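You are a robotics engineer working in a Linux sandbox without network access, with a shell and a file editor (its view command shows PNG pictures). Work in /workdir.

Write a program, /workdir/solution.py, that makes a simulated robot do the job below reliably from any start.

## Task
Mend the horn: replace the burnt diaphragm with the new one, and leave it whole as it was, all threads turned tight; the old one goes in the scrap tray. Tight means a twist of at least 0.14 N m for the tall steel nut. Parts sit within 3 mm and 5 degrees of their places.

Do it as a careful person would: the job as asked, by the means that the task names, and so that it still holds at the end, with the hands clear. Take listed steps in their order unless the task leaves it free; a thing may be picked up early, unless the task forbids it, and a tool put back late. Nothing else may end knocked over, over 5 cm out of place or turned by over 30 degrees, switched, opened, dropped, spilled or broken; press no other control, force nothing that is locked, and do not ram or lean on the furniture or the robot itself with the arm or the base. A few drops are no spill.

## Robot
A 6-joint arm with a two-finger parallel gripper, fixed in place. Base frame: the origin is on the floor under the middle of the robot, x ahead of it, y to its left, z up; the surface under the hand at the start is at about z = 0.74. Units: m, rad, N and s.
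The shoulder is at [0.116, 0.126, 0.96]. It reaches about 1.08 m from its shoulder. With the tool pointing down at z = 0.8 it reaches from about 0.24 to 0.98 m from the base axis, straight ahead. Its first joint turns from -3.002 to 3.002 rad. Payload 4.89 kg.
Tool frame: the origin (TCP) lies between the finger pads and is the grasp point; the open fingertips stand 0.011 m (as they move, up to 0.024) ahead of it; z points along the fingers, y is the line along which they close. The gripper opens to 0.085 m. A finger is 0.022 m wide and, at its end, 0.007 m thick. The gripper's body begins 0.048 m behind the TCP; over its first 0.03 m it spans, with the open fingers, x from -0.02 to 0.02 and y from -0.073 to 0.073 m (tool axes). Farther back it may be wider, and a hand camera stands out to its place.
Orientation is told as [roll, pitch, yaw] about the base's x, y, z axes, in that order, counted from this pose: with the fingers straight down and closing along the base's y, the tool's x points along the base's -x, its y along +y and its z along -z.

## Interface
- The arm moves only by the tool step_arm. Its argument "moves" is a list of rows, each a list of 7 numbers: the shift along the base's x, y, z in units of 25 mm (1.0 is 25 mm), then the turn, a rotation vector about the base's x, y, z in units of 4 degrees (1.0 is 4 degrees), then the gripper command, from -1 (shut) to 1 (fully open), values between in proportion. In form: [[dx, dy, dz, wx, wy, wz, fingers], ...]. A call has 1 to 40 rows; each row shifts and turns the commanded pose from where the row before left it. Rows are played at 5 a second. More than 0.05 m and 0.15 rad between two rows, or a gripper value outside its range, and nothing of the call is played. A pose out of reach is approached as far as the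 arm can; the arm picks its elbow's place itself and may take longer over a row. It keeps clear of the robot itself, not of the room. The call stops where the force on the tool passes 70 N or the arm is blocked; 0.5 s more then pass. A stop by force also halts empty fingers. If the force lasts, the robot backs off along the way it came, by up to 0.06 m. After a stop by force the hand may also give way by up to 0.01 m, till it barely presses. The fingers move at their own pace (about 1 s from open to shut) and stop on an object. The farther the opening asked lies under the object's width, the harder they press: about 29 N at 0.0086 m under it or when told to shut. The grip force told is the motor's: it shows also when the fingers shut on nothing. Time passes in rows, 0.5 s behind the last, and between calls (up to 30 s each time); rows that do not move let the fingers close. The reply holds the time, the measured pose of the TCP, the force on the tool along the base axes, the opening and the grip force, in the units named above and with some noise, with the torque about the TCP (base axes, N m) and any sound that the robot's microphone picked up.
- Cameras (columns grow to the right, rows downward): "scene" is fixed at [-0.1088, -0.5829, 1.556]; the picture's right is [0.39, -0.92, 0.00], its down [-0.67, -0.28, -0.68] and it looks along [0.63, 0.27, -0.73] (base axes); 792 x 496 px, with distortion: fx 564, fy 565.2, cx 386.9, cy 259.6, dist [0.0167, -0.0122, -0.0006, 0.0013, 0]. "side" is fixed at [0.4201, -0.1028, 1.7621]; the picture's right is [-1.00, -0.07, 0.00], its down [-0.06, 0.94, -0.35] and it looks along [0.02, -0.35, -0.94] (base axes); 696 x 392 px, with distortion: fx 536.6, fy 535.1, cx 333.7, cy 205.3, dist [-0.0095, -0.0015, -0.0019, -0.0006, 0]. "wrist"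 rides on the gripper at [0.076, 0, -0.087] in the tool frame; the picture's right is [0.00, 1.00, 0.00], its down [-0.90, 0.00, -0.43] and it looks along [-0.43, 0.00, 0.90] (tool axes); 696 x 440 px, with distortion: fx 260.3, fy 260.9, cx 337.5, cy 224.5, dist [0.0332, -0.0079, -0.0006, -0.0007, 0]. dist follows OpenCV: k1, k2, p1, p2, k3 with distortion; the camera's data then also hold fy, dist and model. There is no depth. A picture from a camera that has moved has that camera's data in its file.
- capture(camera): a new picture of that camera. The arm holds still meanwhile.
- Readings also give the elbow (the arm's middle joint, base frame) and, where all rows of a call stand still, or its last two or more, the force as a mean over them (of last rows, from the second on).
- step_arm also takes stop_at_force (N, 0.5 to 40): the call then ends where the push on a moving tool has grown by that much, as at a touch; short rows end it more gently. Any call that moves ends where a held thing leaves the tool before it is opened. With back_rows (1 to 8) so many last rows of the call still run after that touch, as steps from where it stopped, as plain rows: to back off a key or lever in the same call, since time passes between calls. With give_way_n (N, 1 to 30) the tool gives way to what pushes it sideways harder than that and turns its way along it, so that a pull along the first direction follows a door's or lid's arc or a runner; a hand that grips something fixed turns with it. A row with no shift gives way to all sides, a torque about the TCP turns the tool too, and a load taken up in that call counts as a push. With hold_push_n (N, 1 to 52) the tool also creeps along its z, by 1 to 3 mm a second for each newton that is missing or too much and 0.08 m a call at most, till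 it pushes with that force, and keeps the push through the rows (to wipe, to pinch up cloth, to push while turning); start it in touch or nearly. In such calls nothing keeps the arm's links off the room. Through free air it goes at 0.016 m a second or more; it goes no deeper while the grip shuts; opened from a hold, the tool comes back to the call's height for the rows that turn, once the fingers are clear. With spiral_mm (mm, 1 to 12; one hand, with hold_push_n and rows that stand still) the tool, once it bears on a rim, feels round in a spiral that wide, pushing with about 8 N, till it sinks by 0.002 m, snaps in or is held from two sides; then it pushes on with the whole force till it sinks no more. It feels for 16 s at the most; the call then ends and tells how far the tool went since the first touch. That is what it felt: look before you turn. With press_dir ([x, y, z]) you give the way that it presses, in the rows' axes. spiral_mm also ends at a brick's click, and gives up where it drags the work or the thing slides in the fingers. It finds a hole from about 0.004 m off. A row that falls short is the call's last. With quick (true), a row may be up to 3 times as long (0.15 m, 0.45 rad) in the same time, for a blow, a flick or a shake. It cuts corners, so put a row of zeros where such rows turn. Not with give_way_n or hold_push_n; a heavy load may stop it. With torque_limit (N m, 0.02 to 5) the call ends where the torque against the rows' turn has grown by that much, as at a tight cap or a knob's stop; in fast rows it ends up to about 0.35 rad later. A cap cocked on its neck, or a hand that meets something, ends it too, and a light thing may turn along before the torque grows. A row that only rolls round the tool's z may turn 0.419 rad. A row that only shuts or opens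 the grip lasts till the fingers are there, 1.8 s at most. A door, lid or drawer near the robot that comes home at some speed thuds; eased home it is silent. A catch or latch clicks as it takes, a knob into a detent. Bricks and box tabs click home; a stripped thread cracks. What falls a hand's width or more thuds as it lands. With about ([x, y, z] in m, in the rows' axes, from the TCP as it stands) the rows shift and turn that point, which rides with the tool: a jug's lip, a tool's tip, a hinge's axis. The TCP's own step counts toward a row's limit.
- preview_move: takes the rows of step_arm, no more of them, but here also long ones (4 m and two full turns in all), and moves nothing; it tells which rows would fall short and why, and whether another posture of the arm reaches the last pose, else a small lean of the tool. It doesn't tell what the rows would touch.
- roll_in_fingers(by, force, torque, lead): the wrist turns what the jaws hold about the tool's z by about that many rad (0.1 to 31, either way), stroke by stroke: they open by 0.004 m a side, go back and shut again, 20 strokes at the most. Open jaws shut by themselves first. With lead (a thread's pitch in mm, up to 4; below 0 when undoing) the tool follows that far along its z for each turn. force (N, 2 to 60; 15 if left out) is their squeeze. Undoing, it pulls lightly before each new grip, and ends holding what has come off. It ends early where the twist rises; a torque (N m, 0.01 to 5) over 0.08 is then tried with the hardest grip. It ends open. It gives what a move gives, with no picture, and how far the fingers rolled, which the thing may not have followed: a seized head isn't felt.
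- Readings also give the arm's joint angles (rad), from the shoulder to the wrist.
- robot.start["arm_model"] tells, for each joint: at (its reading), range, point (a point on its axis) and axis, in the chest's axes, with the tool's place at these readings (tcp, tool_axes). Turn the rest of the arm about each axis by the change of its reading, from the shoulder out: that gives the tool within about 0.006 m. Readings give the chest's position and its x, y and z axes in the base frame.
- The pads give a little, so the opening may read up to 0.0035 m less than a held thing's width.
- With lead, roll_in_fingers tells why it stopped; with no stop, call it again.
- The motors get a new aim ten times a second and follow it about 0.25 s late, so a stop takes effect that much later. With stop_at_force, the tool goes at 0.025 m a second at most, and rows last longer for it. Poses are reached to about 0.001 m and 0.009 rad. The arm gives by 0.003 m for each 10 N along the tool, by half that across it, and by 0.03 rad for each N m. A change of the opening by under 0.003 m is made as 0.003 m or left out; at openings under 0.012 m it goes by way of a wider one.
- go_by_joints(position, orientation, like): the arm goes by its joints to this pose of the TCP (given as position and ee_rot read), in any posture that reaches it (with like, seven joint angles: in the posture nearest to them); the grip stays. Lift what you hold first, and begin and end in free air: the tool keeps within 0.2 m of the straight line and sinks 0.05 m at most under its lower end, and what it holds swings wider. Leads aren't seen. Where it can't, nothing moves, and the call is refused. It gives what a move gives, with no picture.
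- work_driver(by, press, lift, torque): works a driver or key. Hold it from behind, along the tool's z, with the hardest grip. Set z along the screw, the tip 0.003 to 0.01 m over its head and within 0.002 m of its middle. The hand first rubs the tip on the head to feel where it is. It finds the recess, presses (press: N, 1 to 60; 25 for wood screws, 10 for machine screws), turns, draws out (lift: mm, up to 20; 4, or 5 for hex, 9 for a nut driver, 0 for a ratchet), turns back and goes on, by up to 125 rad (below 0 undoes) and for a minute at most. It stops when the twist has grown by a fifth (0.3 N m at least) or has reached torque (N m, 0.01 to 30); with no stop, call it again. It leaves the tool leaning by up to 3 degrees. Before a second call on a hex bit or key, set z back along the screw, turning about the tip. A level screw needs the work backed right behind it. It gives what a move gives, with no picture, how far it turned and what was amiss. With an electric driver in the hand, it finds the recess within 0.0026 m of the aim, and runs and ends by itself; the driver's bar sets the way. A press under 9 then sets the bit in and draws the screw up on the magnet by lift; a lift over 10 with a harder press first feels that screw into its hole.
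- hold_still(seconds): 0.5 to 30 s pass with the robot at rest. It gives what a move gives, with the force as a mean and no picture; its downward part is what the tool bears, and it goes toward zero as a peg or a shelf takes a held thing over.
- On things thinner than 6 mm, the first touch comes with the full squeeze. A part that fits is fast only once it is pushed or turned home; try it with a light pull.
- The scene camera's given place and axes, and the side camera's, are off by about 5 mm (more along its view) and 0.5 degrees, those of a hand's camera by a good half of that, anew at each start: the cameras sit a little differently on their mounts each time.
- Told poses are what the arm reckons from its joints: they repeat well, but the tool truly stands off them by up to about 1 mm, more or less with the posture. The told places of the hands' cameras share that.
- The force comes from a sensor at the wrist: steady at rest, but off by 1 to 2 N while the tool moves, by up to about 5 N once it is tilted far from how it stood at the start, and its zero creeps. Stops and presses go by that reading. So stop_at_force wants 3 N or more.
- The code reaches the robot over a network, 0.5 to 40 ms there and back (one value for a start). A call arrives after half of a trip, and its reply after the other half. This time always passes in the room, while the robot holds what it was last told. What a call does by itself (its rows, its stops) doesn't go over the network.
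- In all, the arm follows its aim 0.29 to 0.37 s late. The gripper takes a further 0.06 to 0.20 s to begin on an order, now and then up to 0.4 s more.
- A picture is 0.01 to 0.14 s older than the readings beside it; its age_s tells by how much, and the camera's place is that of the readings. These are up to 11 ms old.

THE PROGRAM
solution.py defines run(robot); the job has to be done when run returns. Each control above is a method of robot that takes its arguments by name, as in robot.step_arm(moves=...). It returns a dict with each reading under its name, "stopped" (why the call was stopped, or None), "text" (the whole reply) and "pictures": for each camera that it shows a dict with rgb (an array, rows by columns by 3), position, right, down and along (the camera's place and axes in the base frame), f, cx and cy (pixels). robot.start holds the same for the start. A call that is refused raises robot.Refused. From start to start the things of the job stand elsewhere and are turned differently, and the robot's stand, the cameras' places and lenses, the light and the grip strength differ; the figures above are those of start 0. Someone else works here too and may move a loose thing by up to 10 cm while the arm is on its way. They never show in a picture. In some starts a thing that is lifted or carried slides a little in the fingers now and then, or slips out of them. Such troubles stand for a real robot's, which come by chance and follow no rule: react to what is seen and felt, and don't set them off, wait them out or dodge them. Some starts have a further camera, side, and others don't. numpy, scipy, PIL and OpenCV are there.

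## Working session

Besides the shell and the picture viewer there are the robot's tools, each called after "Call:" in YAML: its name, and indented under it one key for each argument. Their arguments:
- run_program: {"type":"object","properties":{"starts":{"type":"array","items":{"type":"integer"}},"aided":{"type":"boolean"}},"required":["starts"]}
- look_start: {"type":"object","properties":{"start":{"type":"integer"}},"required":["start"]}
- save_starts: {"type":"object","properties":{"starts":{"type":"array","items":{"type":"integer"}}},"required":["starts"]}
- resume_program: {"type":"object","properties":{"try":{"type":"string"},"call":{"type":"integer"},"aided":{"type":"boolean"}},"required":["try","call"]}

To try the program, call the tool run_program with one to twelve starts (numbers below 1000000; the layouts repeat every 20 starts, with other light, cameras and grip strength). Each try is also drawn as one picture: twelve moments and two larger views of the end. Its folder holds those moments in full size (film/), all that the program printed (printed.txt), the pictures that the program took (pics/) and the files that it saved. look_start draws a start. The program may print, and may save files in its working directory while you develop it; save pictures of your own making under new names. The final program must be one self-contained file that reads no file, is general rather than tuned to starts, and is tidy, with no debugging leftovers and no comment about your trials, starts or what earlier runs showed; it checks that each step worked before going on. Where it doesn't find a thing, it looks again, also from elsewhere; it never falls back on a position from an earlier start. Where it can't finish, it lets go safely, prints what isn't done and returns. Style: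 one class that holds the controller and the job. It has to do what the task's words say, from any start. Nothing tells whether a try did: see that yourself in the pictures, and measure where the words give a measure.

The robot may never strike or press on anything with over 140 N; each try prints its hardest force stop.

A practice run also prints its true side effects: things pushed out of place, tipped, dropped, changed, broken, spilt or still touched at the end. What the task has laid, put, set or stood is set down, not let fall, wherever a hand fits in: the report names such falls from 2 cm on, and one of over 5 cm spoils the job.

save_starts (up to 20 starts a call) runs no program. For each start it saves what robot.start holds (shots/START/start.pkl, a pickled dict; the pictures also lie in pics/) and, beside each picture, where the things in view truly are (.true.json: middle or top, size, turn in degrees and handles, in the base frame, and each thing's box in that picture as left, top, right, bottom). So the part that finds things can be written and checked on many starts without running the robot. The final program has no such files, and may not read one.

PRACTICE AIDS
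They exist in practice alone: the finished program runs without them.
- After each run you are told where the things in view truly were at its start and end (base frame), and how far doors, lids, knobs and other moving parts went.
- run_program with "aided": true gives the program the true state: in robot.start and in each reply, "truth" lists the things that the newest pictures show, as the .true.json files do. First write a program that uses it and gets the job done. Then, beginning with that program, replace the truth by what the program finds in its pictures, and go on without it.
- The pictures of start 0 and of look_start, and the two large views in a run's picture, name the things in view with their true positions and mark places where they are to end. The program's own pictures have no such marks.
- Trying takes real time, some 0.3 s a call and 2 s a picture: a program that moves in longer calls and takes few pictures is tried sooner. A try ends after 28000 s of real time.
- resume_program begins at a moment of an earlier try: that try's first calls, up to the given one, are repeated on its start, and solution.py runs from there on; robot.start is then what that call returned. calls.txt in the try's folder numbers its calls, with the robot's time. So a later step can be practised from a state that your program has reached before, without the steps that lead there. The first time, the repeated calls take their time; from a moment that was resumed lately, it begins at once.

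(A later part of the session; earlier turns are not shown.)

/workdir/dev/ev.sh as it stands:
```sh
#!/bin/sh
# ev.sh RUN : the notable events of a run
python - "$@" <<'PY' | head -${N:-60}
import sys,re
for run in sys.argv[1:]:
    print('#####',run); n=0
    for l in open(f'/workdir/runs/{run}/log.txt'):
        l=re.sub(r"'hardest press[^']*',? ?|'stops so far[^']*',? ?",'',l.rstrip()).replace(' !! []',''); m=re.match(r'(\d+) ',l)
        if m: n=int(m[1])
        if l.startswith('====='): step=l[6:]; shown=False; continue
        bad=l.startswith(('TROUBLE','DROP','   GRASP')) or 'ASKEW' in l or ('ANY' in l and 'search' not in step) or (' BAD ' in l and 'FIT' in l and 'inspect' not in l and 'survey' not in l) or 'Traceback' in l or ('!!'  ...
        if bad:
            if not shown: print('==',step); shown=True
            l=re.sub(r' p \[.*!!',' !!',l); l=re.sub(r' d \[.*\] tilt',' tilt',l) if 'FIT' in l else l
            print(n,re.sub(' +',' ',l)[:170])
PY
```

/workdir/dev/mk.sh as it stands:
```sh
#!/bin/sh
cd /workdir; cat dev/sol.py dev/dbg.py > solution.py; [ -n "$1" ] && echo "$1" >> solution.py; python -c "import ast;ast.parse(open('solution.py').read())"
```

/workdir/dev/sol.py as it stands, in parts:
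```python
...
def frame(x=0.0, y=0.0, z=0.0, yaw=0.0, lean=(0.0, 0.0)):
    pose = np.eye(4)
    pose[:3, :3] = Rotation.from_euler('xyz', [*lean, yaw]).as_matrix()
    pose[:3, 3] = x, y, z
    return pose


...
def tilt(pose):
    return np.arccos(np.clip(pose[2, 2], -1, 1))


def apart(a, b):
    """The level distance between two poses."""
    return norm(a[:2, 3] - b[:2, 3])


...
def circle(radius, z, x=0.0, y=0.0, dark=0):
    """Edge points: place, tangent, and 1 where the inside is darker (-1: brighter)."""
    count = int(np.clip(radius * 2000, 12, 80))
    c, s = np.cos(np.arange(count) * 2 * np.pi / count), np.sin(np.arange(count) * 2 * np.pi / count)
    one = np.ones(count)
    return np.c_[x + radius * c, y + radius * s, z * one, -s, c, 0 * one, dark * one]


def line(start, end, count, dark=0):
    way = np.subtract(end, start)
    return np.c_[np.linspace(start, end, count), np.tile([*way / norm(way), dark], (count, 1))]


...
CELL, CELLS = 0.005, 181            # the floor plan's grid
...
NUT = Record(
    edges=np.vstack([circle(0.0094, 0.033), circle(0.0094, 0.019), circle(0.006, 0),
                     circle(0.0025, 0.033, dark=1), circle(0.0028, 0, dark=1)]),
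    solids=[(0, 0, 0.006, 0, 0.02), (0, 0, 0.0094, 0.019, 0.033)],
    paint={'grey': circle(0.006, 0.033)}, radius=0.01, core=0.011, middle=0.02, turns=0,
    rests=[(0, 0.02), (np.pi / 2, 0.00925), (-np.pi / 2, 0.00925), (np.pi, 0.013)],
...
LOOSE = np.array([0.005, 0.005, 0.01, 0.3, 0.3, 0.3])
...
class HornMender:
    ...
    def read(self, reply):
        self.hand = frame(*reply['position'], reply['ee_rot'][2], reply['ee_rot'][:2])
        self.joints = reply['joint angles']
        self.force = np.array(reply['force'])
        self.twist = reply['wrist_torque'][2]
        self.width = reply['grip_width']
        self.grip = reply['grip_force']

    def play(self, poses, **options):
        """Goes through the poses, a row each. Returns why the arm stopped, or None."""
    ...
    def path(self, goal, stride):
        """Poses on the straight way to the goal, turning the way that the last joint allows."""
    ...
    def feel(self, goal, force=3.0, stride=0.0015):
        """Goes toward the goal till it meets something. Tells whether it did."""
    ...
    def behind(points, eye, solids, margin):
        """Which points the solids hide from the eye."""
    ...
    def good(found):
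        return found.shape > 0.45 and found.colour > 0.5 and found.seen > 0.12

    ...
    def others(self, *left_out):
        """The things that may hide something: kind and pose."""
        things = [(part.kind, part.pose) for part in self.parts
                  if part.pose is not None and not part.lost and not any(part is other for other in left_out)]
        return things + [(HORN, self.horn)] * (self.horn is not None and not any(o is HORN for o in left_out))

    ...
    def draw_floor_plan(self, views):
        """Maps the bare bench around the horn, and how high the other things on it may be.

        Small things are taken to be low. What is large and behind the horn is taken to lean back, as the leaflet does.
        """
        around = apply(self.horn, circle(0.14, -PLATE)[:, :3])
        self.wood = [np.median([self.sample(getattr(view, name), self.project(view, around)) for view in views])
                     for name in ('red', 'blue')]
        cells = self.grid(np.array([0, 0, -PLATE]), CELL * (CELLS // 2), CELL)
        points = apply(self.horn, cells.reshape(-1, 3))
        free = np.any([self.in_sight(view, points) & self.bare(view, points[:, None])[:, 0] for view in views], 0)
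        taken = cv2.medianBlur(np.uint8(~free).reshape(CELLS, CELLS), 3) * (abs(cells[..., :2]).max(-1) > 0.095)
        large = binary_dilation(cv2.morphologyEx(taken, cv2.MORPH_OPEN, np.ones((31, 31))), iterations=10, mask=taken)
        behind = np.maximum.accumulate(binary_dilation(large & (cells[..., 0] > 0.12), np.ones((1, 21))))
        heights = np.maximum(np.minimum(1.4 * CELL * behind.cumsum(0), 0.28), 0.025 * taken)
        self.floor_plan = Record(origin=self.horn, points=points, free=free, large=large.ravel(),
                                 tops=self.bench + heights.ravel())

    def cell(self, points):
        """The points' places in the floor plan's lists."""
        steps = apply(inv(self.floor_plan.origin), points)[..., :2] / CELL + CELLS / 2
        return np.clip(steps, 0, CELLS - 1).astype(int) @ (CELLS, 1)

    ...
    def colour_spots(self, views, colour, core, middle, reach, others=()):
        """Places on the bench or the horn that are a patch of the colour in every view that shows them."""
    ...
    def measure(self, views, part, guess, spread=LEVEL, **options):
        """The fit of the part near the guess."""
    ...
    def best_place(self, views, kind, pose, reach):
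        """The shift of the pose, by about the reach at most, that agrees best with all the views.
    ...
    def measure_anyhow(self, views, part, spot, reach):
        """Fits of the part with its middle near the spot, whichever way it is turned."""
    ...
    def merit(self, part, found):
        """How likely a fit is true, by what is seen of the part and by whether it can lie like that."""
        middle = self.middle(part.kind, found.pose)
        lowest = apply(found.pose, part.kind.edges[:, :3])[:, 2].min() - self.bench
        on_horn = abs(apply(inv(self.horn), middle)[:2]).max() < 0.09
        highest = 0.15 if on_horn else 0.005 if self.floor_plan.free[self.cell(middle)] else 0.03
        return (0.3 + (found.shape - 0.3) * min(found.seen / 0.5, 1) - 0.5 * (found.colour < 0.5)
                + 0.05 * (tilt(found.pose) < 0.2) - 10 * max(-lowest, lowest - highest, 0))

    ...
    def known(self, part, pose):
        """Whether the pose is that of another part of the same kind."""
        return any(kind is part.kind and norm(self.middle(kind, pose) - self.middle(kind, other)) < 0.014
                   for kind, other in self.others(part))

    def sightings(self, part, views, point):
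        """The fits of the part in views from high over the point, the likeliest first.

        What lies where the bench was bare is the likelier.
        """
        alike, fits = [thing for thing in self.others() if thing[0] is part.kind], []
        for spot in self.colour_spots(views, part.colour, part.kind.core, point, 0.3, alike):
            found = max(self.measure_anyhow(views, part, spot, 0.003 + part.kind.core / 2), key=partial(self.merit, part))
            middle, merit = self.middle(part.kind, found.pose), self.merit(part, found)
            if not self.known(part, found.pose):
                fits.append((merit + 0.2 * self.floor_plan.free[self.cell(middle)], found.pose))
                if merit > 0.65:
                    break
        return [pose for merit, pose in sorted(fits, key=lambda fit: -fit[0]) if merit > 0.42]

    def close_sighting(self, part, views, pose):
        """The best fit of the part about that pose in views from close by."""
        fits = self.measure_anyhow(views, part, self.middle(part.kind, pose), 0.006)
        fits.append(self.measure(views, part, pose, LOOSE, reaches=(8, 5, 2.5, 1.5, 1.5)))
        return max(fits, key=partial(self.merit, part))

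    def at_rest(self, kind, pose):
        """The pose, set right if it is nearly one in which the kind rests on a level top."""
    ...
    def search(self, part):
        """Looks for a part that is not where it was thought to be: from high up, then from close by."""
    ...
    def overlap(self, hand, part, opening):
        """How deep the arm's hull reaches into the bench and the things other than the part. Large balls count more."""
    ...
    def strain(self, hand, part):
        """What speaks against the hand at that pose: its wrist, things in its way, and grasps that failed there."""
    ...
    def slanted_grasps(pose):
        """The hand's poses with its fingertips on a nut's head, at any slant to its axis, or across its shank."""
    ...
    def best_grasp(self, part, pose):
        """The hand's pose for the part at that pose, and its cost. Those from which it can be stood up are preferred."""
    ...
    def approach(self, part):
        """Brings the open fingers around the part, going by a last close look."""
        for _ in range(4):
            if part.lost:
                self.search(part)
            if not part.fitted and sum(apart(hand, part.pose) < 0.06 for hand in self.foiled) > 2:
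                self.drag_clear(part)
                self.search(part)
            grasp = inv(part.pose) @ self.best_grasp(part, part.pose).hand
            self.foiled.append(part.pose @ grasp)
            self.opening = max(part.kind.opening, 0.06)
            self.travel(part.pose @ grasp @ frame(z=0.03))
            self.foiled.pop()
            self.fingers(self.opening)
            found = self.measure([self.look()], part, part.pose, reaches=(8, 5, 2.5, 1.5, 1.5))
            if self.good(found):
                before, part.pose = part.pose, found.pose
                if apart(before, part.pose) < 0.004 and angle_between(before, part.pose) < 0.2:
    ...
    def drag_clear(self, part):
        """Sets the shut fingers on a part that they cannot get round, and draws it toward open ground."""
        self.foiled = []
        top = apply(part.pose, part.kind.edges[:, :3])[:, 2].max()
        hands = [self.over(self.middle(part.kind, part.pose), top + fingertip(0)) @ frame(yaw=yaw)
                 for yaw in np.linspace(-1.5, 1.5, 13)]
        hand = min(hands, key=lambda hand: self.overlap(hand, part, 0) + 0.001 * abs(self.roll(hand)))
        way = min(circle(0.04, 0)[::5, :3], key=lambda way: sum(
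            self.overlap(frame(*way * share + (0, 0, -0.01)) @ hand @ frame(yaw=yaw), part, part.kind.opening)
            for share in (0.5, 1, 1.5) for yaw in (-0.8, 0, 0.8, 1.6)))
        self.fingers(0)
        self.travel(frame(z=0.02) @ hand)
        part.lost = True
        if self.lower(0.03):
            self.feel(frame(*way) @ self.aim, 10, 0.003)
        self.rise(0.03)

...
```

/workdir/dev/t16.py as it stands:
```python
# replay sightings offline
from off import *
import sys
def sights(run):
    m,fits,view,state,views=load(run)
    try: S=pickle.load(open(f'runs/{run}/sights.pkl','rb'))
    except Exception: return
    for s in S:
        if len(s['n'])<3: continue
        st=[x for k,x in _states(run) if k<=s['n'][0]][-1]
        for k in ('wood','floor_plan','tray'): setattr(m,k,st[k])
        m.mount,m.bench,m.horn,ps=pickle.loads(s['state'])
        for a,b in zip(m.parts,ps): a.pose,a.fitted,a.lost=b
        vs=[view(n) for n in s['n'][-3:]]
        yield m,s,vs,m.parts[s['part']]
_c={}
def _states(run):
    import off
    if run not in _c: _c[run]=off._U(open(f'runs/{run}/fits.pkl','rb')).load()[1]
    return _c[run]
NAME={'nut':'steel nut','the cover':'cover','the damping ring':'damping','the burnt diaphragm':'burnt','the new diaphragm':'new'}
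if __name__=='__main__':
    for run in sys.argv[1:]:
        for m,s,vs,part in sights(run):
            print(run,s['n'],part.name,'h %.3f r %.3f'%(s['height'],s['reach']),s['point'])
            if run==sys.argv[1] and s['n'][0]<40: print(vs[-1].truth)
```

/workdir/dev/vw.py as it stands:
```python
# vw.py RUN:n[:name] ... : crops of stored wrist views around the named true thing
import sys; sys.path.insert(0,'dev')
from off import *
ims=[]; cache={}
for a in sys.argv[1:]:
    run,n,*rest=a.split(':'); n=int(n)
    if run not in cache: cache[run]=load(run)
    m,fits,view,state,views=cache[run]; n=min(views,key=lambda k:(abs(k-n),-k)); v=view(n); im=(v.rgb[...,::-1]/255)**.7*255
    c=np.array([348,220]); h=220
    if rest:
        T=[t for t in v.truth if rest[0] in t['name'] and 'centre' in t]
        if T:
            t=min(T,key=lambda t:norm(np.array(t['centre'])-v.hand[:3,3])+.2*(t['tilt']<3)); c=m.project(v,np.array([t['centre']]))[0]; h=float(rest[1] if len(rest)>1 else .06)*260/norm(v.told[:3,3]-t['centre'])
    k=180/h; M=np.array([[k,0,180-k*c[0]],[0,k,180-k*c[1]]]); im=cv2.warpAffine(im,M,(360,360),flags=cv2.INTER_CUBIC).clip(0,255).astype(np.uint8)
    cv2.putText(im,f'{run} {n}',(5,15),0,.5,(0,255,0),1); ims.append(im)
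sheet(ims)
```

View /workdir/dev/a.png

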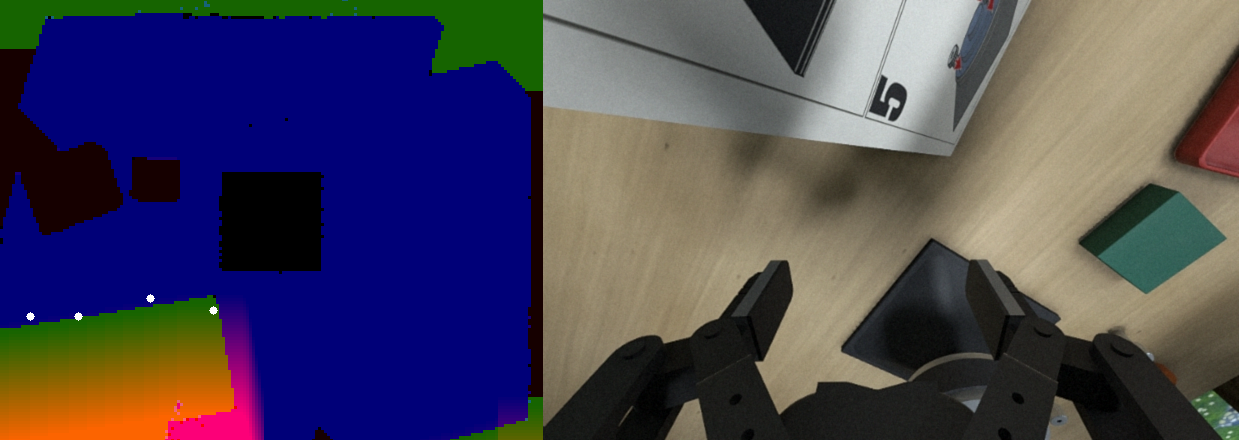

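```bash
cd /workdir && python - <<'E'
s=open('dev/sol.py').read()
def rep(a,b,n=1):
    global s
    assert s.count(a)==n,(a,s.count(a))
    s=s.replace(a,b)
rep("paint={'grey': circle(0.006, 0.033)}, radius=0.01,","paint={'grey': np.vstack([circle(0.006, 0.033), line((0, 0, 0.004), (0, 0, 0.03), 12)])},\n    radius=0.01,")
rep("found.colour > 0.5 and found.seen","found.colour > 0.35 and found.seen")
rep("0.5 * (found.colour < 0.5)","0.5 * (found.colour < 0.35)")
rep("np.minimum(1.4 * CELL * behind.cumsum(0), 0.28)","np.minimum(2.8 * CELL * behind.cumsum(0), 0.28)")
a=s.index('    def sightings'); b=s.index('    def close_sighting')
s=s[:a]+'''    def sightings(self, part, views, point):
        """The part's likely poses by views from high over the point: about its seat, and at patches of its colour.

        What lies where the bench was bare comes first.
        """
        def fits():
            yield self.measure(views, part, self.best_place(views, kind, self.horn @ part.seat, 0.04).pose, LOOSE)
            alike = [thing for thing in self.others() if thing[0] is kind]
            for spot in self.colour_spots(views, part.colour, kind.core, point, 0.3, alike):
                yield max(self.measure_anyhow(views, part, spot, 0.003 + kind.core / 2), key=partial(self.merit, part))
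        kind, likely = part.kind, []
        for found in fits():
            merit = self.merit(part, found)
            if merit > (0.43 if kind is NUT else 0.52) and not self.known(part, found.pose):
                likely.append((merit + 0.2 * self.floor_plan.free[self.cell(found.pose[:3, 3])], found.pose))
                if merit > 0.7:
                    break
        return [pose for _, pose in sorted(likely, key=lambda one: -one[0])]

'''+s[b:]
rep('''            self.feel(frame(*way) @ self.aim, 10, 0.003)
''','''            self.play(self.path(frame(*way) @ self.aim, 0.003), hold_push_n=4)
''')
open('dev/sol.py','w').write(s)
E
python dev/vw.py 023_start12:127:nut:0.07 023_start12:124:nut:0.07 023_start12:121:nut:0.07 023_start12:116:nut:0.12
cat > dev/t21.py <<'E'
from t17 import *
for m,s,vs,part in sights('023_start12'):
    if s['n'][0]==121:
        f=m.close_sighting(part,vs,frame(*s['point'])); pose=m.at_rest(NUT,f.pose); part.pose=pose; part.lost=False
        for h in m.slanted_grasps(pose):
            if tilt(h)<0.01: print((inv(pose)@h)[:3,3]*1000,m.overlap(h,part,0.026),m.overlap(h@frame(z=.03),part,.06),m.strain(h,part))
        c=m.cell(pose[:3,3]); r,q=c//CELLS,c%CELLS
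        print(((m.floor_plan.tops.reshape(CELLS,CELLS)[r-9:r+10,q-9:q+10]-m.bench)*1000).round().astype(int)); print((inv(m.horn)@pose)[:3,2:])
        break
E
python dev/t21.py
(python dev/t17.py 023_start3:440:620 022_start3:1000:1200 > /tmp/a.txt 2>&1 &  python dev/t17.py  023_start7 023_start9 023_start18:0:240 > /tmp/b.txt 2>&1; wait); cat /tmp/a.txt /tmp/b.txt | cut -c1-200
```

```text
[-18.28  -0.17  15.88] 0.07777472940116788 0.0 31.590888701668135
[-18.28  -0.17  15.88] 0.22596583677379312 0.056826544427877296 99.37179722857479
[-18.28  -0.17  -3.12] 0.0403349815072315 0.0 16.62301635209391
[-18.28  -0.17  -3.12] 0.11696737956268355 0.007365709303319268 48.345262267446934
[[25 25 25 25 25 25 25 25 25 25 25 25 25 25 25 25  0  0  0]
 [25 25 25 25 25 25 25 25 25 25 25 25 25 25 25  0  0  0  0]
 [25 25 25 25 25 25 25 25 25 25 25 25 25 25 25  0  0  0  0]
 [25 25 25 25 25 25 25 25 25 25 25 25 25 25 25  0  0  0  0]
 [25 25 25 25 25 25 25 25 25 25 25 25 25 25 25 25  0  0  0]
 [25 25 25 25 25 25 25 25 25 25 25 25 25 25 25 25  0  0  0]
 [25 25 25 25 25 25 25 25 25 25 25 25 25 25 25 25  0  0  0]
 [ 0 25 25 25 25 25 25 25 25 25 25 25 25 25 25 25  0  0  0]
 [ 0  0 25 25 25 25 25 25 25 25 25 25 25 25 25  0  0  0  0]
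 [ 0  0  0  0  0  0  0  0  0  0  0  0  0  0  0  0  0  0  0]
 [ 0  0  0  0  0  0  0  0  0  0  0  0  0  0  0  0  0  0  0]
 [ 0  0  0  0  0  0  0  0  0  0  0  0  0  0  0  0  0  0  0]
 [ 0  0  0  0  0  0  0  0  0  0  0  0  0  0  0  0  0  0  0]
 [ 0  0  0  0  0  0  0  0  0  0  0  0  0  0  0  0  0  0  0]
 [ 0  0  0  0  0  0  0  0  0  0  0  0  0  0  0  0  0  0  0]
 [ 0  0  0  0  0  0  0  0  0  0  0  0  0  0  0  0  0  0  0]
 [ 0  0  0  0  0  0  0  0  0  0  0  0  0  0  0  0  0  0  0]
 [ 0  0  0  0  0  0  0  0  0  0  0  0  0  0  0  0  0  0  0]
 [ 0  0  0  0  0  0  0  0  0  0  0  0  0  0  0  0  0  0  0]]
[[ 0.01  0.01]
 [ 0.91 -0.14]
 [-0.41 -0.08]]
023_start3 472 the new diaphragm HIGH 0s [-0.  1.  1.] tilt 1/0 m0.70
023_start3 494 the new diaphragm HIGH 0s [-1.  0.  2.] tilt 0/0 m0.85
023_start3 541 the new diaphragm HIGH 10s [-0.  2.  1.] tilt 1/0 m0.58
023_start3 587 the new diaphragm HIGH 0s [-1.  2.  1.] tilt 0/0 m0.86
023_start3 610 the new diaphragm HIGH 0s [-1.  1.  1.] tilt 1/0 m0.74
022_start3 1061 the burnt diaphragm HIGH 2s [-0.  0.  2.] tilt 4/0 m0.77
       1072 close 1s [0. 1. 1.] tilt 0/0 shape 0.81 seen 0.61 merit 0.86
022_start3 1094 the burnt diaphragm HIGH 2s [ 0. -0.  2.] tilt 7/0 m0.77
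       1105 close 1s [0. 0. 0.] tilt 0/0 shape 0.81 seen 0.61 merit 0.86
022_start3 1127 the burnt diaphragm HIGH 2s [-0.  0.  2.] tilt 7/0 m0.76
       1138 close 1s [0. 1. 1.] tilt 0/0 shape 0.81 seen 0.61 merit 0.86
022_start3 1160 the burnt diaphragm HIGH 2s [-1.  0.  2.] tilt 7/0 m0.77
       1171 close 1s [-0.  1.  1.] tilt 0/0 shape 0.81 seen 0.61 merit 0.86
022_start3 1193 the burnt diaphragm HIGH 2s [-0.  0.  2.] tilt 7/0 m0.76
023_start7 33 the new diaphragm HIGH 7s [1. 3. 5.] tilt 1/0 m0.72
       44 close 2s [ 1. -1.  2.] tilt 1/0 shape 0.77 seen 0.61 merit 0.82
023_start7 275 the damping ring HIGH 0s [ 2. -0.  1.] tilt 3/0 m0.93
023_start7 285 the damping ring HIGH 1s [ 3. -1.  1.] tilt 1/0 m0.59
023_start7 295 the damping ring HIGH 4s [2. 0. 2.] tilt 1/0 m0.66 | [2. 0. 2.] tilt 1/0 m0.66 | [0. 2. 1.] tilt 12/0 m0.58
       306 close 1s [ 1. -0.  2.] tilt 1/0 shape 0.83 seen 0.62 merit 0.88
023_start7 430 the cover HIGH 6s [ 2. -0.  1.] tilt 2/2 m0.62 | [ 2. -0.  1.] tilt 2/2 m0.62
       441 close 1s [ 1. -0.  1.] tilt 2/2 shape 0.68 seen 0.94 merit 0.73
023_start9 33 the new diaphragm HIGH 4s [-0. -0.  2.] tilt 1/0 m0.79
       44 close 1s [-0. -0.  1.] tilt 1/0 shape 0.81 seen 0.58 merit 0.86
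023_start9 167 nut 2 HIGH 0s [-0. -0.  2.] tilt 2/0 m0.81
       178 close 2s [-0.  0.  0.] tilt 1/0 shape 0.70 seen 0.75 merit 0.75
023_start9 267 nut 3 HIGH 1s [-2. -2.  2.] tilt 9/0 m0.90
       278 close 2s [-0.  0.  1.] tilt 1/0 shape 0.68 seen 0.76 merit 0.73
023_start9 394 the new diaphragm HIGH 2s [ 0. -1.  2.] tilt 2/0 m0.80
       405 close 1s [ 0. -1.  1.] tilt 0/0 shape 0.81 seen 0.61 merit 0.86
023_start9 475 the cover HIGH 3s [-0. -1. -1.] tilt 1/0 m0.67
       486 close 1s [ 0. -0.  0.] tilt 0/0 shape 0.72 seen 0.94 merit 0.77
023_start18 33 the new diaphragm HIGH 2s [1. 1. 2.] tilt 1/0 m0.85
       44 close 2s [ 0. -0.  0.] tilt 0/0 shape 0.82 seen 0.52 merit 0.87
023_start18 112 nut 1 HIGH 2s [1. 1. 2.] tilt 3/0 m0.94
       123 close 2s [0. 0. 1.] tilt 1/0 shape 0.69 seen 0.78 merit 0.74
023_start18 212 nut 2 HIGH 7s [1. 1. 1.] tilt 88/90 m0.53 | [ -48. -144.  -96.] tilt 129/0 m0.45
       223 close 2s [0. 0. 1.] tilt 90/90 shape 0.63 seen 1.21 merit 0.63
```

View /workdir/dev/a.png

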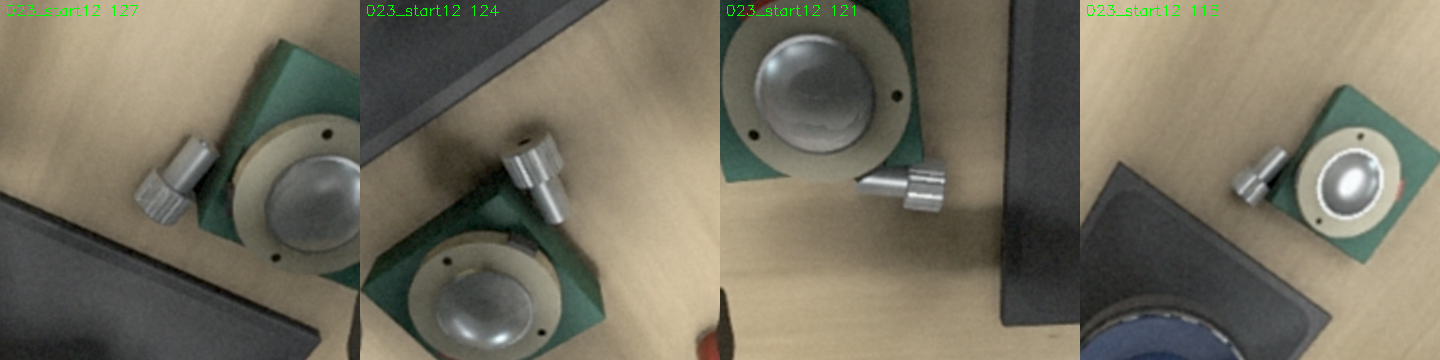

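```bash
cd /workdir && python - <<'E'
s=open('dev/sol.py').read()
def rep(a,b,n=1):
    global s
    assert s.count(a)==n,(a,s.count(a))
    s=s.replace(a,b)
rep('''            if not part.fitted and sum(apart(hand, part.pose) < 0.06 for hand in self.foiled) > 2:
                self.drag_clear(part)
                self.search(part)
            grasp = inv(part.pose) @ self.best_grasp(part, part.pose).hand
''','''            best = self.best_grasp(part, part.pose)
            if not part.fitted and best.cost * sum(apart(hand, part.pose) < 0.06 for hand in self.foiled) > 20:
                self.drag_clear(part)
                continue
            grasp = inv(part.pose) @ best.hand
''')
open('dev/sol.py','w').write(s)
E
sh dev/mk.sh "INJECT = {'steel nut': 0.1, 'cover': 0.08, 'damping': 0.08, 'diaphragm': 0.08, 'most': 5}; SALT = 1"
```

```text
(no output)
```

Call:
run_program:
  starts: [12,18,3,0,2,6]
  aided: true

```text
start 12: the program ran to its end; ended at 4823 s after 2270 calls; force stops 0; side effects: none; picture: runs/024_start12/film.png
truly, at the start (base frame, m): new diaphragm middle [0.549, -0.384, 0.773], turned -108.0 degrees; blue rear cover middle [0.667, -0.3, 0.864], turned -135.0 degrees; tall steel nut middle [0.697, -0.33, 0.866], turned -135.0 degrees; tall steel nut middle [0.678, -0.259, 0.866], turned -135.0 degrees; tall steel nut middle [0.627, -0.311, 0.866], turned -135.0 degrees; scrap tray top [0.508, -0.563, 0.744], turned -134.0 degrees
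truly, at the end (base frame, m): new diaphragm middle [0.668, -0.3, 0.851], turned -135.0 degrees; blue rear cover middle [0.668, -0.3, 0.864], turned -135.0 degrees; tall steel nut middle [0.522, -0.212, 0.749], turned -41.0 degrees; tall steel nut middle [0.552, -0.176, 0.756], turned 122.0 degrees; tall steel nut middle [0.484, -0.264, 0.756], turned -57.0 degrees; burnt diaphragm middle [0.508, -0.563, 0.753], turned -152.0 degrees; scrap tray top [0.508, -0.563, 0.744], turned -134.0 degrees; horn body middle [0.668, -0.3, 0.799], turned -135.0 degrees; green spares carton middle [0.549, -0.384, 0.752], turned -133.0 degrees
Trying again: nut 1 has left the fingers
Trying again: nut 1 has left the fingers
Trying again: nut 1 has left the fingers
Trying again: nut 1 has left the fingers
Trying again: nut 2 has left the fingers
Trying again: nut 3 has left the fingers
Trying again: the cover has left the fingers
Trying again: nut 1 does not stand where it was set down
Trying again: nut 1 could not be made out from close by
Trying again: nut 1 could not be made out from close by
Trying again: nut 1 could not be made out from close by
Trying again: nut 1 could not be made out from close by
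Trying again: nut 1 could not be made out from close by
Trying again: nut 1 could not be made out from close by
Trying again: nut 1 could not be made out from close by
Trying again: nut 1 could not be made out from close by
Trying again: nut 1 could not be made out from close by
Trying again: nut 1 could not be made out from close by
Trying again: nut 1 could not be made out from close by
Trying again: nut 1 could not be made out from close by
Trying again: nut 1 could not be made out from close by
Trying again: nut 1 could not be made out from close by
Stopped: nut 1 could not be made out from close by. Not done: screwing on nut 1, screwing on nut 2, screwing on nut 3, checking nut 1, checking nut 2, checking nut 3

start 18: the program ran to its end; ended at 1353 s after 720 calls; force stops 0; side effects: none; picture: runs/024_start18/film.png
truly, at the start (base frame, m): new diaphragm middle [0.689, -0.347, 0.773], turned -146.0 degrees; blue rear cover middle [0.774, -0.194, 0.864], turned -135.0 degrees; tall steel nut middle [0.803, -0.223, 0.866], turned -135.0 degrees; tall steel nut middle [0.784, -0.153, 0.866], turned -135.0 degrees; tall steel nut middle [0.733, -0.205, 0.866], turned -135.0 degrees; scrap tray top [0.507, -0.365, 0.744], turned -142.0 degrees; scrap tray middle [0.507, -0.365, 0.751], turned -142.0 degrees; black thumb nut middle [0.397, -0.479, 0.75], turned -135.0 degrees; green spares carton middle [0.689, -0.347, 0.752], turned -171.0 degrees; black thumb nut middle [0.43, -0.512, 0.75], turned -135.0 degrees; blue relay middle [0.47, -0.543, 0.753], turned -143.0 degrees; rubber pad middle [0.358, -0.542, 0.762], turned -135.0 degrees; horn body middle [0.774, -0.194, 0.799], turned -135.0 degrees; disc rest middle [0.388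, -0.572, 0.75], turned -135.0 degrees; clamp disc middle [0.419, -0.602, 0.762], turned -135.0 degrees
truly, at the end (base frame, m): new diaphragm middle [0.775, -0.194, 0.851], turned -135.0 degrees; blue rear cover middle [0.775, -0.194, 0.864], turned -135.0 degrees; tall steel nut middle [0.804, -0.224, 0.866], turned -36.0 degrees; tall steel nut middle [0.785, -0.153, 0.866], turned -42.0 degrees; tall steel nut middle [0.734, -0.205, 0.866], turned -40.0 degrees; burnt diaphragm middle [0.507, -0.366, 0.753], turned -142.0 degrees; scrap tray top [0.507, -0.365, 0.744], turned -142.0 degrees; horn body middle [0.774, -0.194, 0.799], turned -135.0 degrees; green spares carton middle [0.689, -0.347, 0.752], turned -171.0 degrees; horn tweeter leaflet middle [0.944, -0.463, 0.873], turned -134.0 degrees; scrap tray middle [0.507, -0.365, 0.751], turned -142.0 degrees
Trying again: nut 1 has left the fingers
Trying again: nut 2 has left the fingers
Trying again: nut 2 has left the fingers
The horn is mended.

start 3: the program ran to its end; ended at 1513 s after 825 calls; force stops 0; side effects: horn burnt was dropped, not set down; picture: runs/024_start3/film.png
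truly, at the start (base frame, m): new diaphragm middle [0.516, 0.072, 0.773], turned -67.0 degrees; blue rear cover middle [0.584, 0.26, 0.864], turned -90.0 degrees; tall steel nut middle [0.626, 0.26, 0.866], turned -90.0 degrees; tall steel nut middle [0.563, 0.296, 0.866], turned -90.0 degrees; tall steel nut middle [0.563, 0.224, 0.866], turned -90.0 degrees; scrap tray top [0.53, -0.06, 0.744], turned -70.0 degrees; horn body middle [0.584, 0.26, 0.799], turned -90.0 degrees
truly, at the end (base frame, m): new diaphragm middle [0.583, 0.26, 0.851], turned -89.0 degrees; blue rear cover middle [0.583, 0.26, 0.864], turned -90.0 degrees; tall steel nut middle [0.625, 0.26, 0.866], turned 137.0 degrees; tall steel nut middle [0.562, 0.296, 0.866], turned -127.0 degrees; tall steel nut middle [0.562, 0.224, 0.866], turned -3.0 degrees; burnt diaphragm middle [0.524, -0.056, 0.753], turned -98.0 degrees; scrap tray top [0.53, -0.06, 0.744], turned -70.0 degrees; horn body middle [0.583, 0.26, 0.799], turned -90.0 degrees; green spares carton middle [0.516, 0.072, 0.752], turned -92.0 degrees; scrap tray middle [0.53, -0.06, 0.751], turned -70.0 degrees; horn tweeter leaflet middle [0.834, -0.021, 0.873], turned -81.0 degrees
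Trying again: nut 1 has left the fingers
Trying again: nut 1 has left the fingers
Trying again: nut 2 has left the fingers
Trying again: nut 2 has left the fingers
Trying again: the damping ring has left the fingers
Trying again: the burnt diaphragm has left the fingers
The horn is mended.

start 0: the program ran to its end; ended at 1717 s after 926 calls; force stops 0; side effects: none; picture: runs/024_start0/film.png
truly, at the start (base frame, m): new diaphragm middle [0.412, -0.386, 0.773], turned -135.0 degrees; blue rear cover middle [0.597, -0.3, 0.864], turned -135.0 degrees; tall steel nut middle [0.626, -0.33, 0.866], turned -135.0 degrees; tall steel nut middle [0.608, -0.259, 0.866], turned -135.0 degrees; tall steel nut middle [0.556, -0.311, 0.866], turned -135.0 degrees; scrap tray top [0.273, -0.462, 0.744], turned -116.0 degrees; horn body middle [0.597, -0.3, 0.799], turned -135.0 degrees
truly, at the end (base frame, m): new diaphragm middle [0.598, -0.299, 0.851], turned -135.0 degrees; blue rear cover middle [0.599, -0.299, 0.864], turned -135.0 degrees; tall steel nut middle [0.628, -0.329, 0.866], turned -59.0 degrees; tall steel nut middle [0.609, -0.259, 0.866], turned -52.0 degrees; tall steel nut middle [0.558, -0.311, 0.866], turned -40.0 degrees; burnt diaphragm middle [0.273, -0.463, 0.753], turned -171.0 degrees; scrap tray top [0.273, -0.462, 0.744], turned -116.0 degrees; horn body middle [0.598, -0.3, 0.799], turned -135.0 degrees; green spares carton middle [0.412, -0.386, 0.752], turned -160.0 degrees; horn tweeter leaflet middle [0.765, -0.567, 0.873], turned -138.0 degrees; scrap tray middle [0.273, -0.462, 0.751], turned -116.0 degrees
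Trying again: nut 3 has left the fingers
Trying again: nut 3 has left the fingers
Trying again: nut 3 has left the fingers
Trying again: nut 3 does not stand where it was set down
Trying again: nut 3 has left the fingers
Trying again: the damping ring has left the fingers
Trying again: nut 3 has left the fingers
The horn is mended.

start 2: the program ran to its end; ended at 2797 s after 1425 calls; force stops 0; side effects: none; picture: runs/024_start2/film.png
truly, at the start (base frame, m): new diaphragm middle [0.604, -0.392, 0.773], turned -86.0 degrees; blue rear cover middle [0.738, -0.229, 0.864], turned -135.0 degrees; tall steel nut middle [0.768, -0.259, 0.866], turned -135.0 degrees; tall steel nut middle [0.749, -0.189, 0.866], turned -135.0 degrees; tall steel nut middle [0.698, -0.24, 0.866], turned -135.0 degrees; scrap tray top [0.411, -0.389, 0.744], turned -141.0 degrees; rubber pad middle [0.322, -0.577, 0.762], turned -135.0 degrees; black thumb nut middle [0.361, -0.514, 0.75], turned -135.0 degrees; black thumb nut middle [0.395, -0.547, 0.75], turned -135.0 degrees; scrap tray middle [0.411, -0.389, 0.751], turned -141.0 degrees; ring transformer middle [0.257, -0.646, 0.755], turned -135.0 degrees; disc rest middle [0.353, -0.607, 0.75], turned -135.0 degrees; clamp disc middle [0.383, -0.638, 0.762], turned -135.0 degrees; blue relay middle [0.434, -0.578, 0.753], turned -143.0 degrees; wing nut middle [0.314, -0.703, 0.748], turned -105.0 degrees
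truly, at the end (base frame, m): new diaphragm middle [0.74, -0.229, 0.851], turned -134.0 degrees; blue rear cover middle [0.739, -0.229, 0.864], turned -134.0 degrees; tall steel nut middle [0.769, -0.259, 0.866], turned -79.0 degrees; tall steel nut middle [0.75, -0.189, 0.866], turned 143.0 degrees; tall steel nut middle [0.698, -0.24, 0.866], turned -133.0 degrees; burnt diaphragm middle [0.412, -0.389, 0.753], turned -153.0 degrees; scrap tray top [0.411, -0.389, 0.744], turned -141.0 degrees; horn body middle [0.739, -0.229, 0.799], turned -135.0 degrees; green spares carton middle [0.605, -0.392, 0.752], turned -111.0 degrees; horn tweeter leaflet middle [0.884, -0.494, 0.873], turned -137.0 degrees; scrap tray middle [0.411, -0.389, 0.751], turned -141.0 degrees
Trying again: nut 2 has left the fingers
Trying again: nut 2 has left the fingers
Trying again: nut 2 has left the fingers
Trying again: nut 2 has left the fingers
Trying again: nut 2 has left the fingers
Trying again: nut 2 has left the fingers
Trying again: nut 2 has left the fingers
Trying again: nut 2 does not stand where it was set down
Trying again: nut 2 does not stand where it was set down
Trying again: nut 2 does not stand where it was set down
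Trying again: nut 2 does not stand where it was set down
Trying again: nut 2 does not stand where it was set down
Trying again: nut 2 has left the fingers
Trying again: nut 2 does not stand where it was set down
Trying again: nut 2 does not stand where it was set down
The horn is mended.

start 6: the program ran to its end; ended at 2436 s after 1315 calls; force stops 0; side effects: none; picture: runs/024_start6/film.png
truly, at the start (base frame, m): new diaphragm middle [0.552, 0.054, 0.773], turned -41.0 degrees; blue rear cover middle [0.584, 0.21, 0.864], turned -90.0 degrees; tall steel nut middle [0.626, 0.21, 0.866], turned -90.0 degrees; tall steel nut middle [0.563, 0.247, 0.866], turned -90.0 degrees; tall steel nut middle [0.563, 0.174, 0.866], turned -90.0 degrees; scrap tray top [0.529, -0.112, 0.744], turned -74.0 degrees; black thumb nut middle [0.519, -0.258, 0.75], turned -90.0 degrees; scrap tray middle [0.529, -0.112, 0.751], turned -74.0 degrees; rubber pad middle [0.536, -0.33, 0.762], turned -90.0 degrees; black thumb nut middle [0.566, -0.258, 0.75], turned -90.0 degrees; blue relay middle [0.616, -0.252, 0.753], turned -98.0 degrees; disc rest middle [0.579, -0.33, 0.75], turned -90.0 degrees; clamp disc middle [0.622, -0.33, 0.762], turned -90.0 degrees; ring transformer middle [0.539, -0.425, 0.755], turned -90.0 degrees; green spares carton middle [0.552, 0.053, 0.752], turned -66.0 degrees; wing nut middle [0.619, -0.425, 0.748], turned -60.0 degrees
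truly, at the end (base frame, m): new diaphragm middle [0.552, 0.054, 0.773], turned -41.0 degrees; orange damping ring middle [0.309, 0.091, 0.745], turned -119.0 degrees; blue rear cover middle [0.409, 0.035, 0.759], turned -106.0 degrees; tall steel nut middle [0.424, 0.15, 0.756], turned 24.0 degrees; tall steel nut middle [0.414, 0.205, 0.756], turned -145.0 degrees; tall steel nut middle [0.424, 0.27, 0.756], turned -113.0 degrees; burnt diaphragm middle [0.584, 0.211, 0.851], turned -90.0 degrees; scrap tray top [0.529, -0.112, 0.744], turned -74.0 degrees; green spares carton middle [0.552, 0.053, 0.752], turned -66.0 degrees; horn body middle [0.584, 0.21, 0.799], turned -90.0 degrees
Trying again: nut 1 has left the fingers
Trying again: nut 2 has left the fingers
Trying again: the cover has left the fingers
Trying again: the cover has left the fingers
Trying again: the damping ring has left the fingers
Trying again: the fingers did not close on the damping ring
Trying again: the fingers did not close on the damping ring
Trying again: the fingers did not close on the damping ring
Trying again: the fingers did not close on the damping ring
Trying again: the fingers did not close on the damping ring
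Trying again: the fingers did not close on the damping ring
Trying again: the fingers did not close on the damping ring
Trying again: the fingers did not close on the damping ring
Trying again: the fingers did not close on the damping ring
Trying again: the fingers did not close on the damping ring
Trying again: the fingers did not close on the damping ring
Trying again: the fingers did not close on the damping ring
Trying again: the fingers did not close on the damping ring
Trying again: the fingers did not close on the damping ring
Stopped: the fingers did not close on the damping ring. Not done: taking off the damping ring, scrapping the burnt diaphragm, putting on the new diaphragm, putting on the damping ring, putting on the cover, screwing on nut 1, screwing on nut 2, screwing on nut 3, checking nut 1, checking nut 2, checking nut 3
```

```bash
cd /workdir; N=4000 sh dev/ev.sh 024_start12 | awk '/screw_on/{p=1} p' | grep -v "ANY high" | head -24; N=4000 sh dev/ev.sh 024_start12 | grep -c drag; N=4000 sh dev/ev.sh 024_start6 | awk '/damping/{p=1} p' | head -14
```

```text
== screw_on ['nut 1']
653  GRASP nut 1 at [-142.57 -48.6 -95.75] tilt 90 cost 4.5 lean 0.00 roll -0.5 overlap 0.0000
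664  INHAND steel nut true [-12.41 0.78 -20.47] yaw -180 tilt 90 before [-12.12 0.08 -20.02] after [-11.83 0.35 -20.02] yaw -145.7 tilt 89.9 ASKEW
670  INHAND steel nut true [-12.92 0.21 -20.43] yaw 180 tilt 90 before [-11.83 0.35 -20.02] after [-11.89 0.96 -20.02] yaw -145.7 tilt 89.9 ASKEW
676  GRASP nut 1 at [-145.17 -49.97 -95.75] tilt 90 cost 2.3 lean 0.60 roll 0.0 overlap 0.0000
687  INHAND steel nut true [ 2.1 0.79 -23.93] yaw -180 tilt 90 before [ 2.94 -0. -23.72] after [ 2.9 0.23 -23.72] yaw 179.8 tilt 55.7 ASKEW
693  INHAND steel nut true [ 2.33 -0.06 -24.26] yaw 157 tilt 0 before [ 2.9 0.23 -23.72] after [ 0.89 0.36 -30.07] yaw 179.9 tilt 37.7 ASKEW
699  FIT steel nut measure<set_down<park BAD shape 0.12 col 0.96 seen 0.47 tilt 0.0 ERR [-4.68 -6.6 8.3 ] yaw -0.0 tilt 90
699 TROUBLE RuntimeError('nut 1 does not stand where it was set down')
722  ANY close merit 0.62 nut 1 at [ 525. -209. 750.] tilt 91 true ([0.522, -0.212, 0.749], 90)
722  GRASP nut 1 at [-164.17 -58.19 -95.75] tilt 90 cost 2.9 lean 0.60 roll 1.9 overlap 0.0000
727  FIT steel nut measure<approach<pick BAD shape 0.79 col 1.00 seen 0.04 tilt 90.0 ERR [0.25 0.35 1.05] yaw 90.6 tilt 90
750  ANY close merit 0.64 nut 1 at [ 525. -209. 750.] tilt 89 true ([0.522, -0.212, 0.749], 90)
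750  GRASP nut 1 at [-164.32 -57.97 -95.75] tilt 90 cost 2.9 lean 0.60 roll 1.9 overlap 0.0000
755  FIT steel nut measure<approach<pick BAD shape 0.79 col 1.00 seen 0.04 tilt 90.0 ERR [0.44 0.46 1.05] yaw -90.1 tilt 90
778  ANY close merit 0.61 nut 1 at [ 525. -209. 750.] tilt 90 true ([0.522, -0.212, 0.749], 90)
778  GRASP nut 1 at [-164.32 -57.99 -95.75] tilt 90 cost 2.9 lean 0.60 roll 1.9 overlap 0.0000
783  FIT steel nut measure<approach<pick BAD shape 0.78 col 1.00 seen 0.04 tilt 90.0 ERR [0.52 0.4 1.05] yaw 89.6 tilt 90
806  ANY close merit 0.64 nut 1 at [ 525. -209. 750.] tilt 89 true ([0.522, -0.212, 0.749], 90)
806  GRASP nut 1 at [-164.33 -57.96 -95.75] tilt 90 cost 2.9 lean 0.60 roll 1.9 overlap 0.0000
811  FIT steel nut measure<approach<pick BAD shape 0.74 col 1.00 seen 0.04 tilt 90.0 ERR [0.8 0.5 1.05] yaw -90.2 tilt 90
811 TROUBLE RuntimeError('nut 1 could not be made out from close by')
834  ANY close merit 0.62 nut 1 at [ 525. -210. 751.] tilt 90 true ([0.522, -0.212, 0.749], 90)
834  GRASP nut 1 at [-164.49 -58.16 -95.75] tilt 90 cost 2.9 lean 0.60 roll 2.0 overlap 0.0000
0
== take_off ['the damping ring']
421 421 758.0 play<move<travel<set_down 4 !! ['heard: thud', 'stopped in row 4: the held thing left the tool; the commanded pose is now the measured one']
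421 TROUBLE RuntimeError('the damping ring has left the fingers')
433  ANY high: 1
444  ANY close merit 0.89 the damping ring at [308. 91. 745.] tilt 0 true ([0.309, 0.091, 0.745], 0)
444  GRASP the damping ring at [-275.39 -119. -105. ] tilt 0 cost 30.0 lean 0.00 roll 0.1 overlap 0.0000
447 447 809.0 play<feel<lower<travel 17 !! ["out of reach, approached as far as the arm can: row 17 (row 17: the arm would meet the robot's body; short by 0.006 m and 0.0 rad
448 448 809.9 play<move<travel<approach 3 !! ["out of reach, approached as far as the arm can: row 1 (row 1: the arm would meet the robot's body; short by 0.006 m and 0.0 rad
452 452 813.0 play<feel<approach<pick 8 !! ["out of reach, approached as far as the arm can: row 1 (row 1: the arm would meet the robot's body; short by 0.003 m and 0.0 rad)"
455 TROUBLE RuntimeError('the fingers did not close on the damping ring')
468  ANY high: 1
479  ANY close merit 0.89 the damping ring at [308. 91. 745.] tilt 0 true ([0.309, 0.091, 0.745], 0)
479  GRASP the damping ring at [-275.29 -119. -105. ] tilt 0 cost 30.2 lean 0.00 roll -0.7 overlap 0.0000
479 DROP (drag) the damping ring
```

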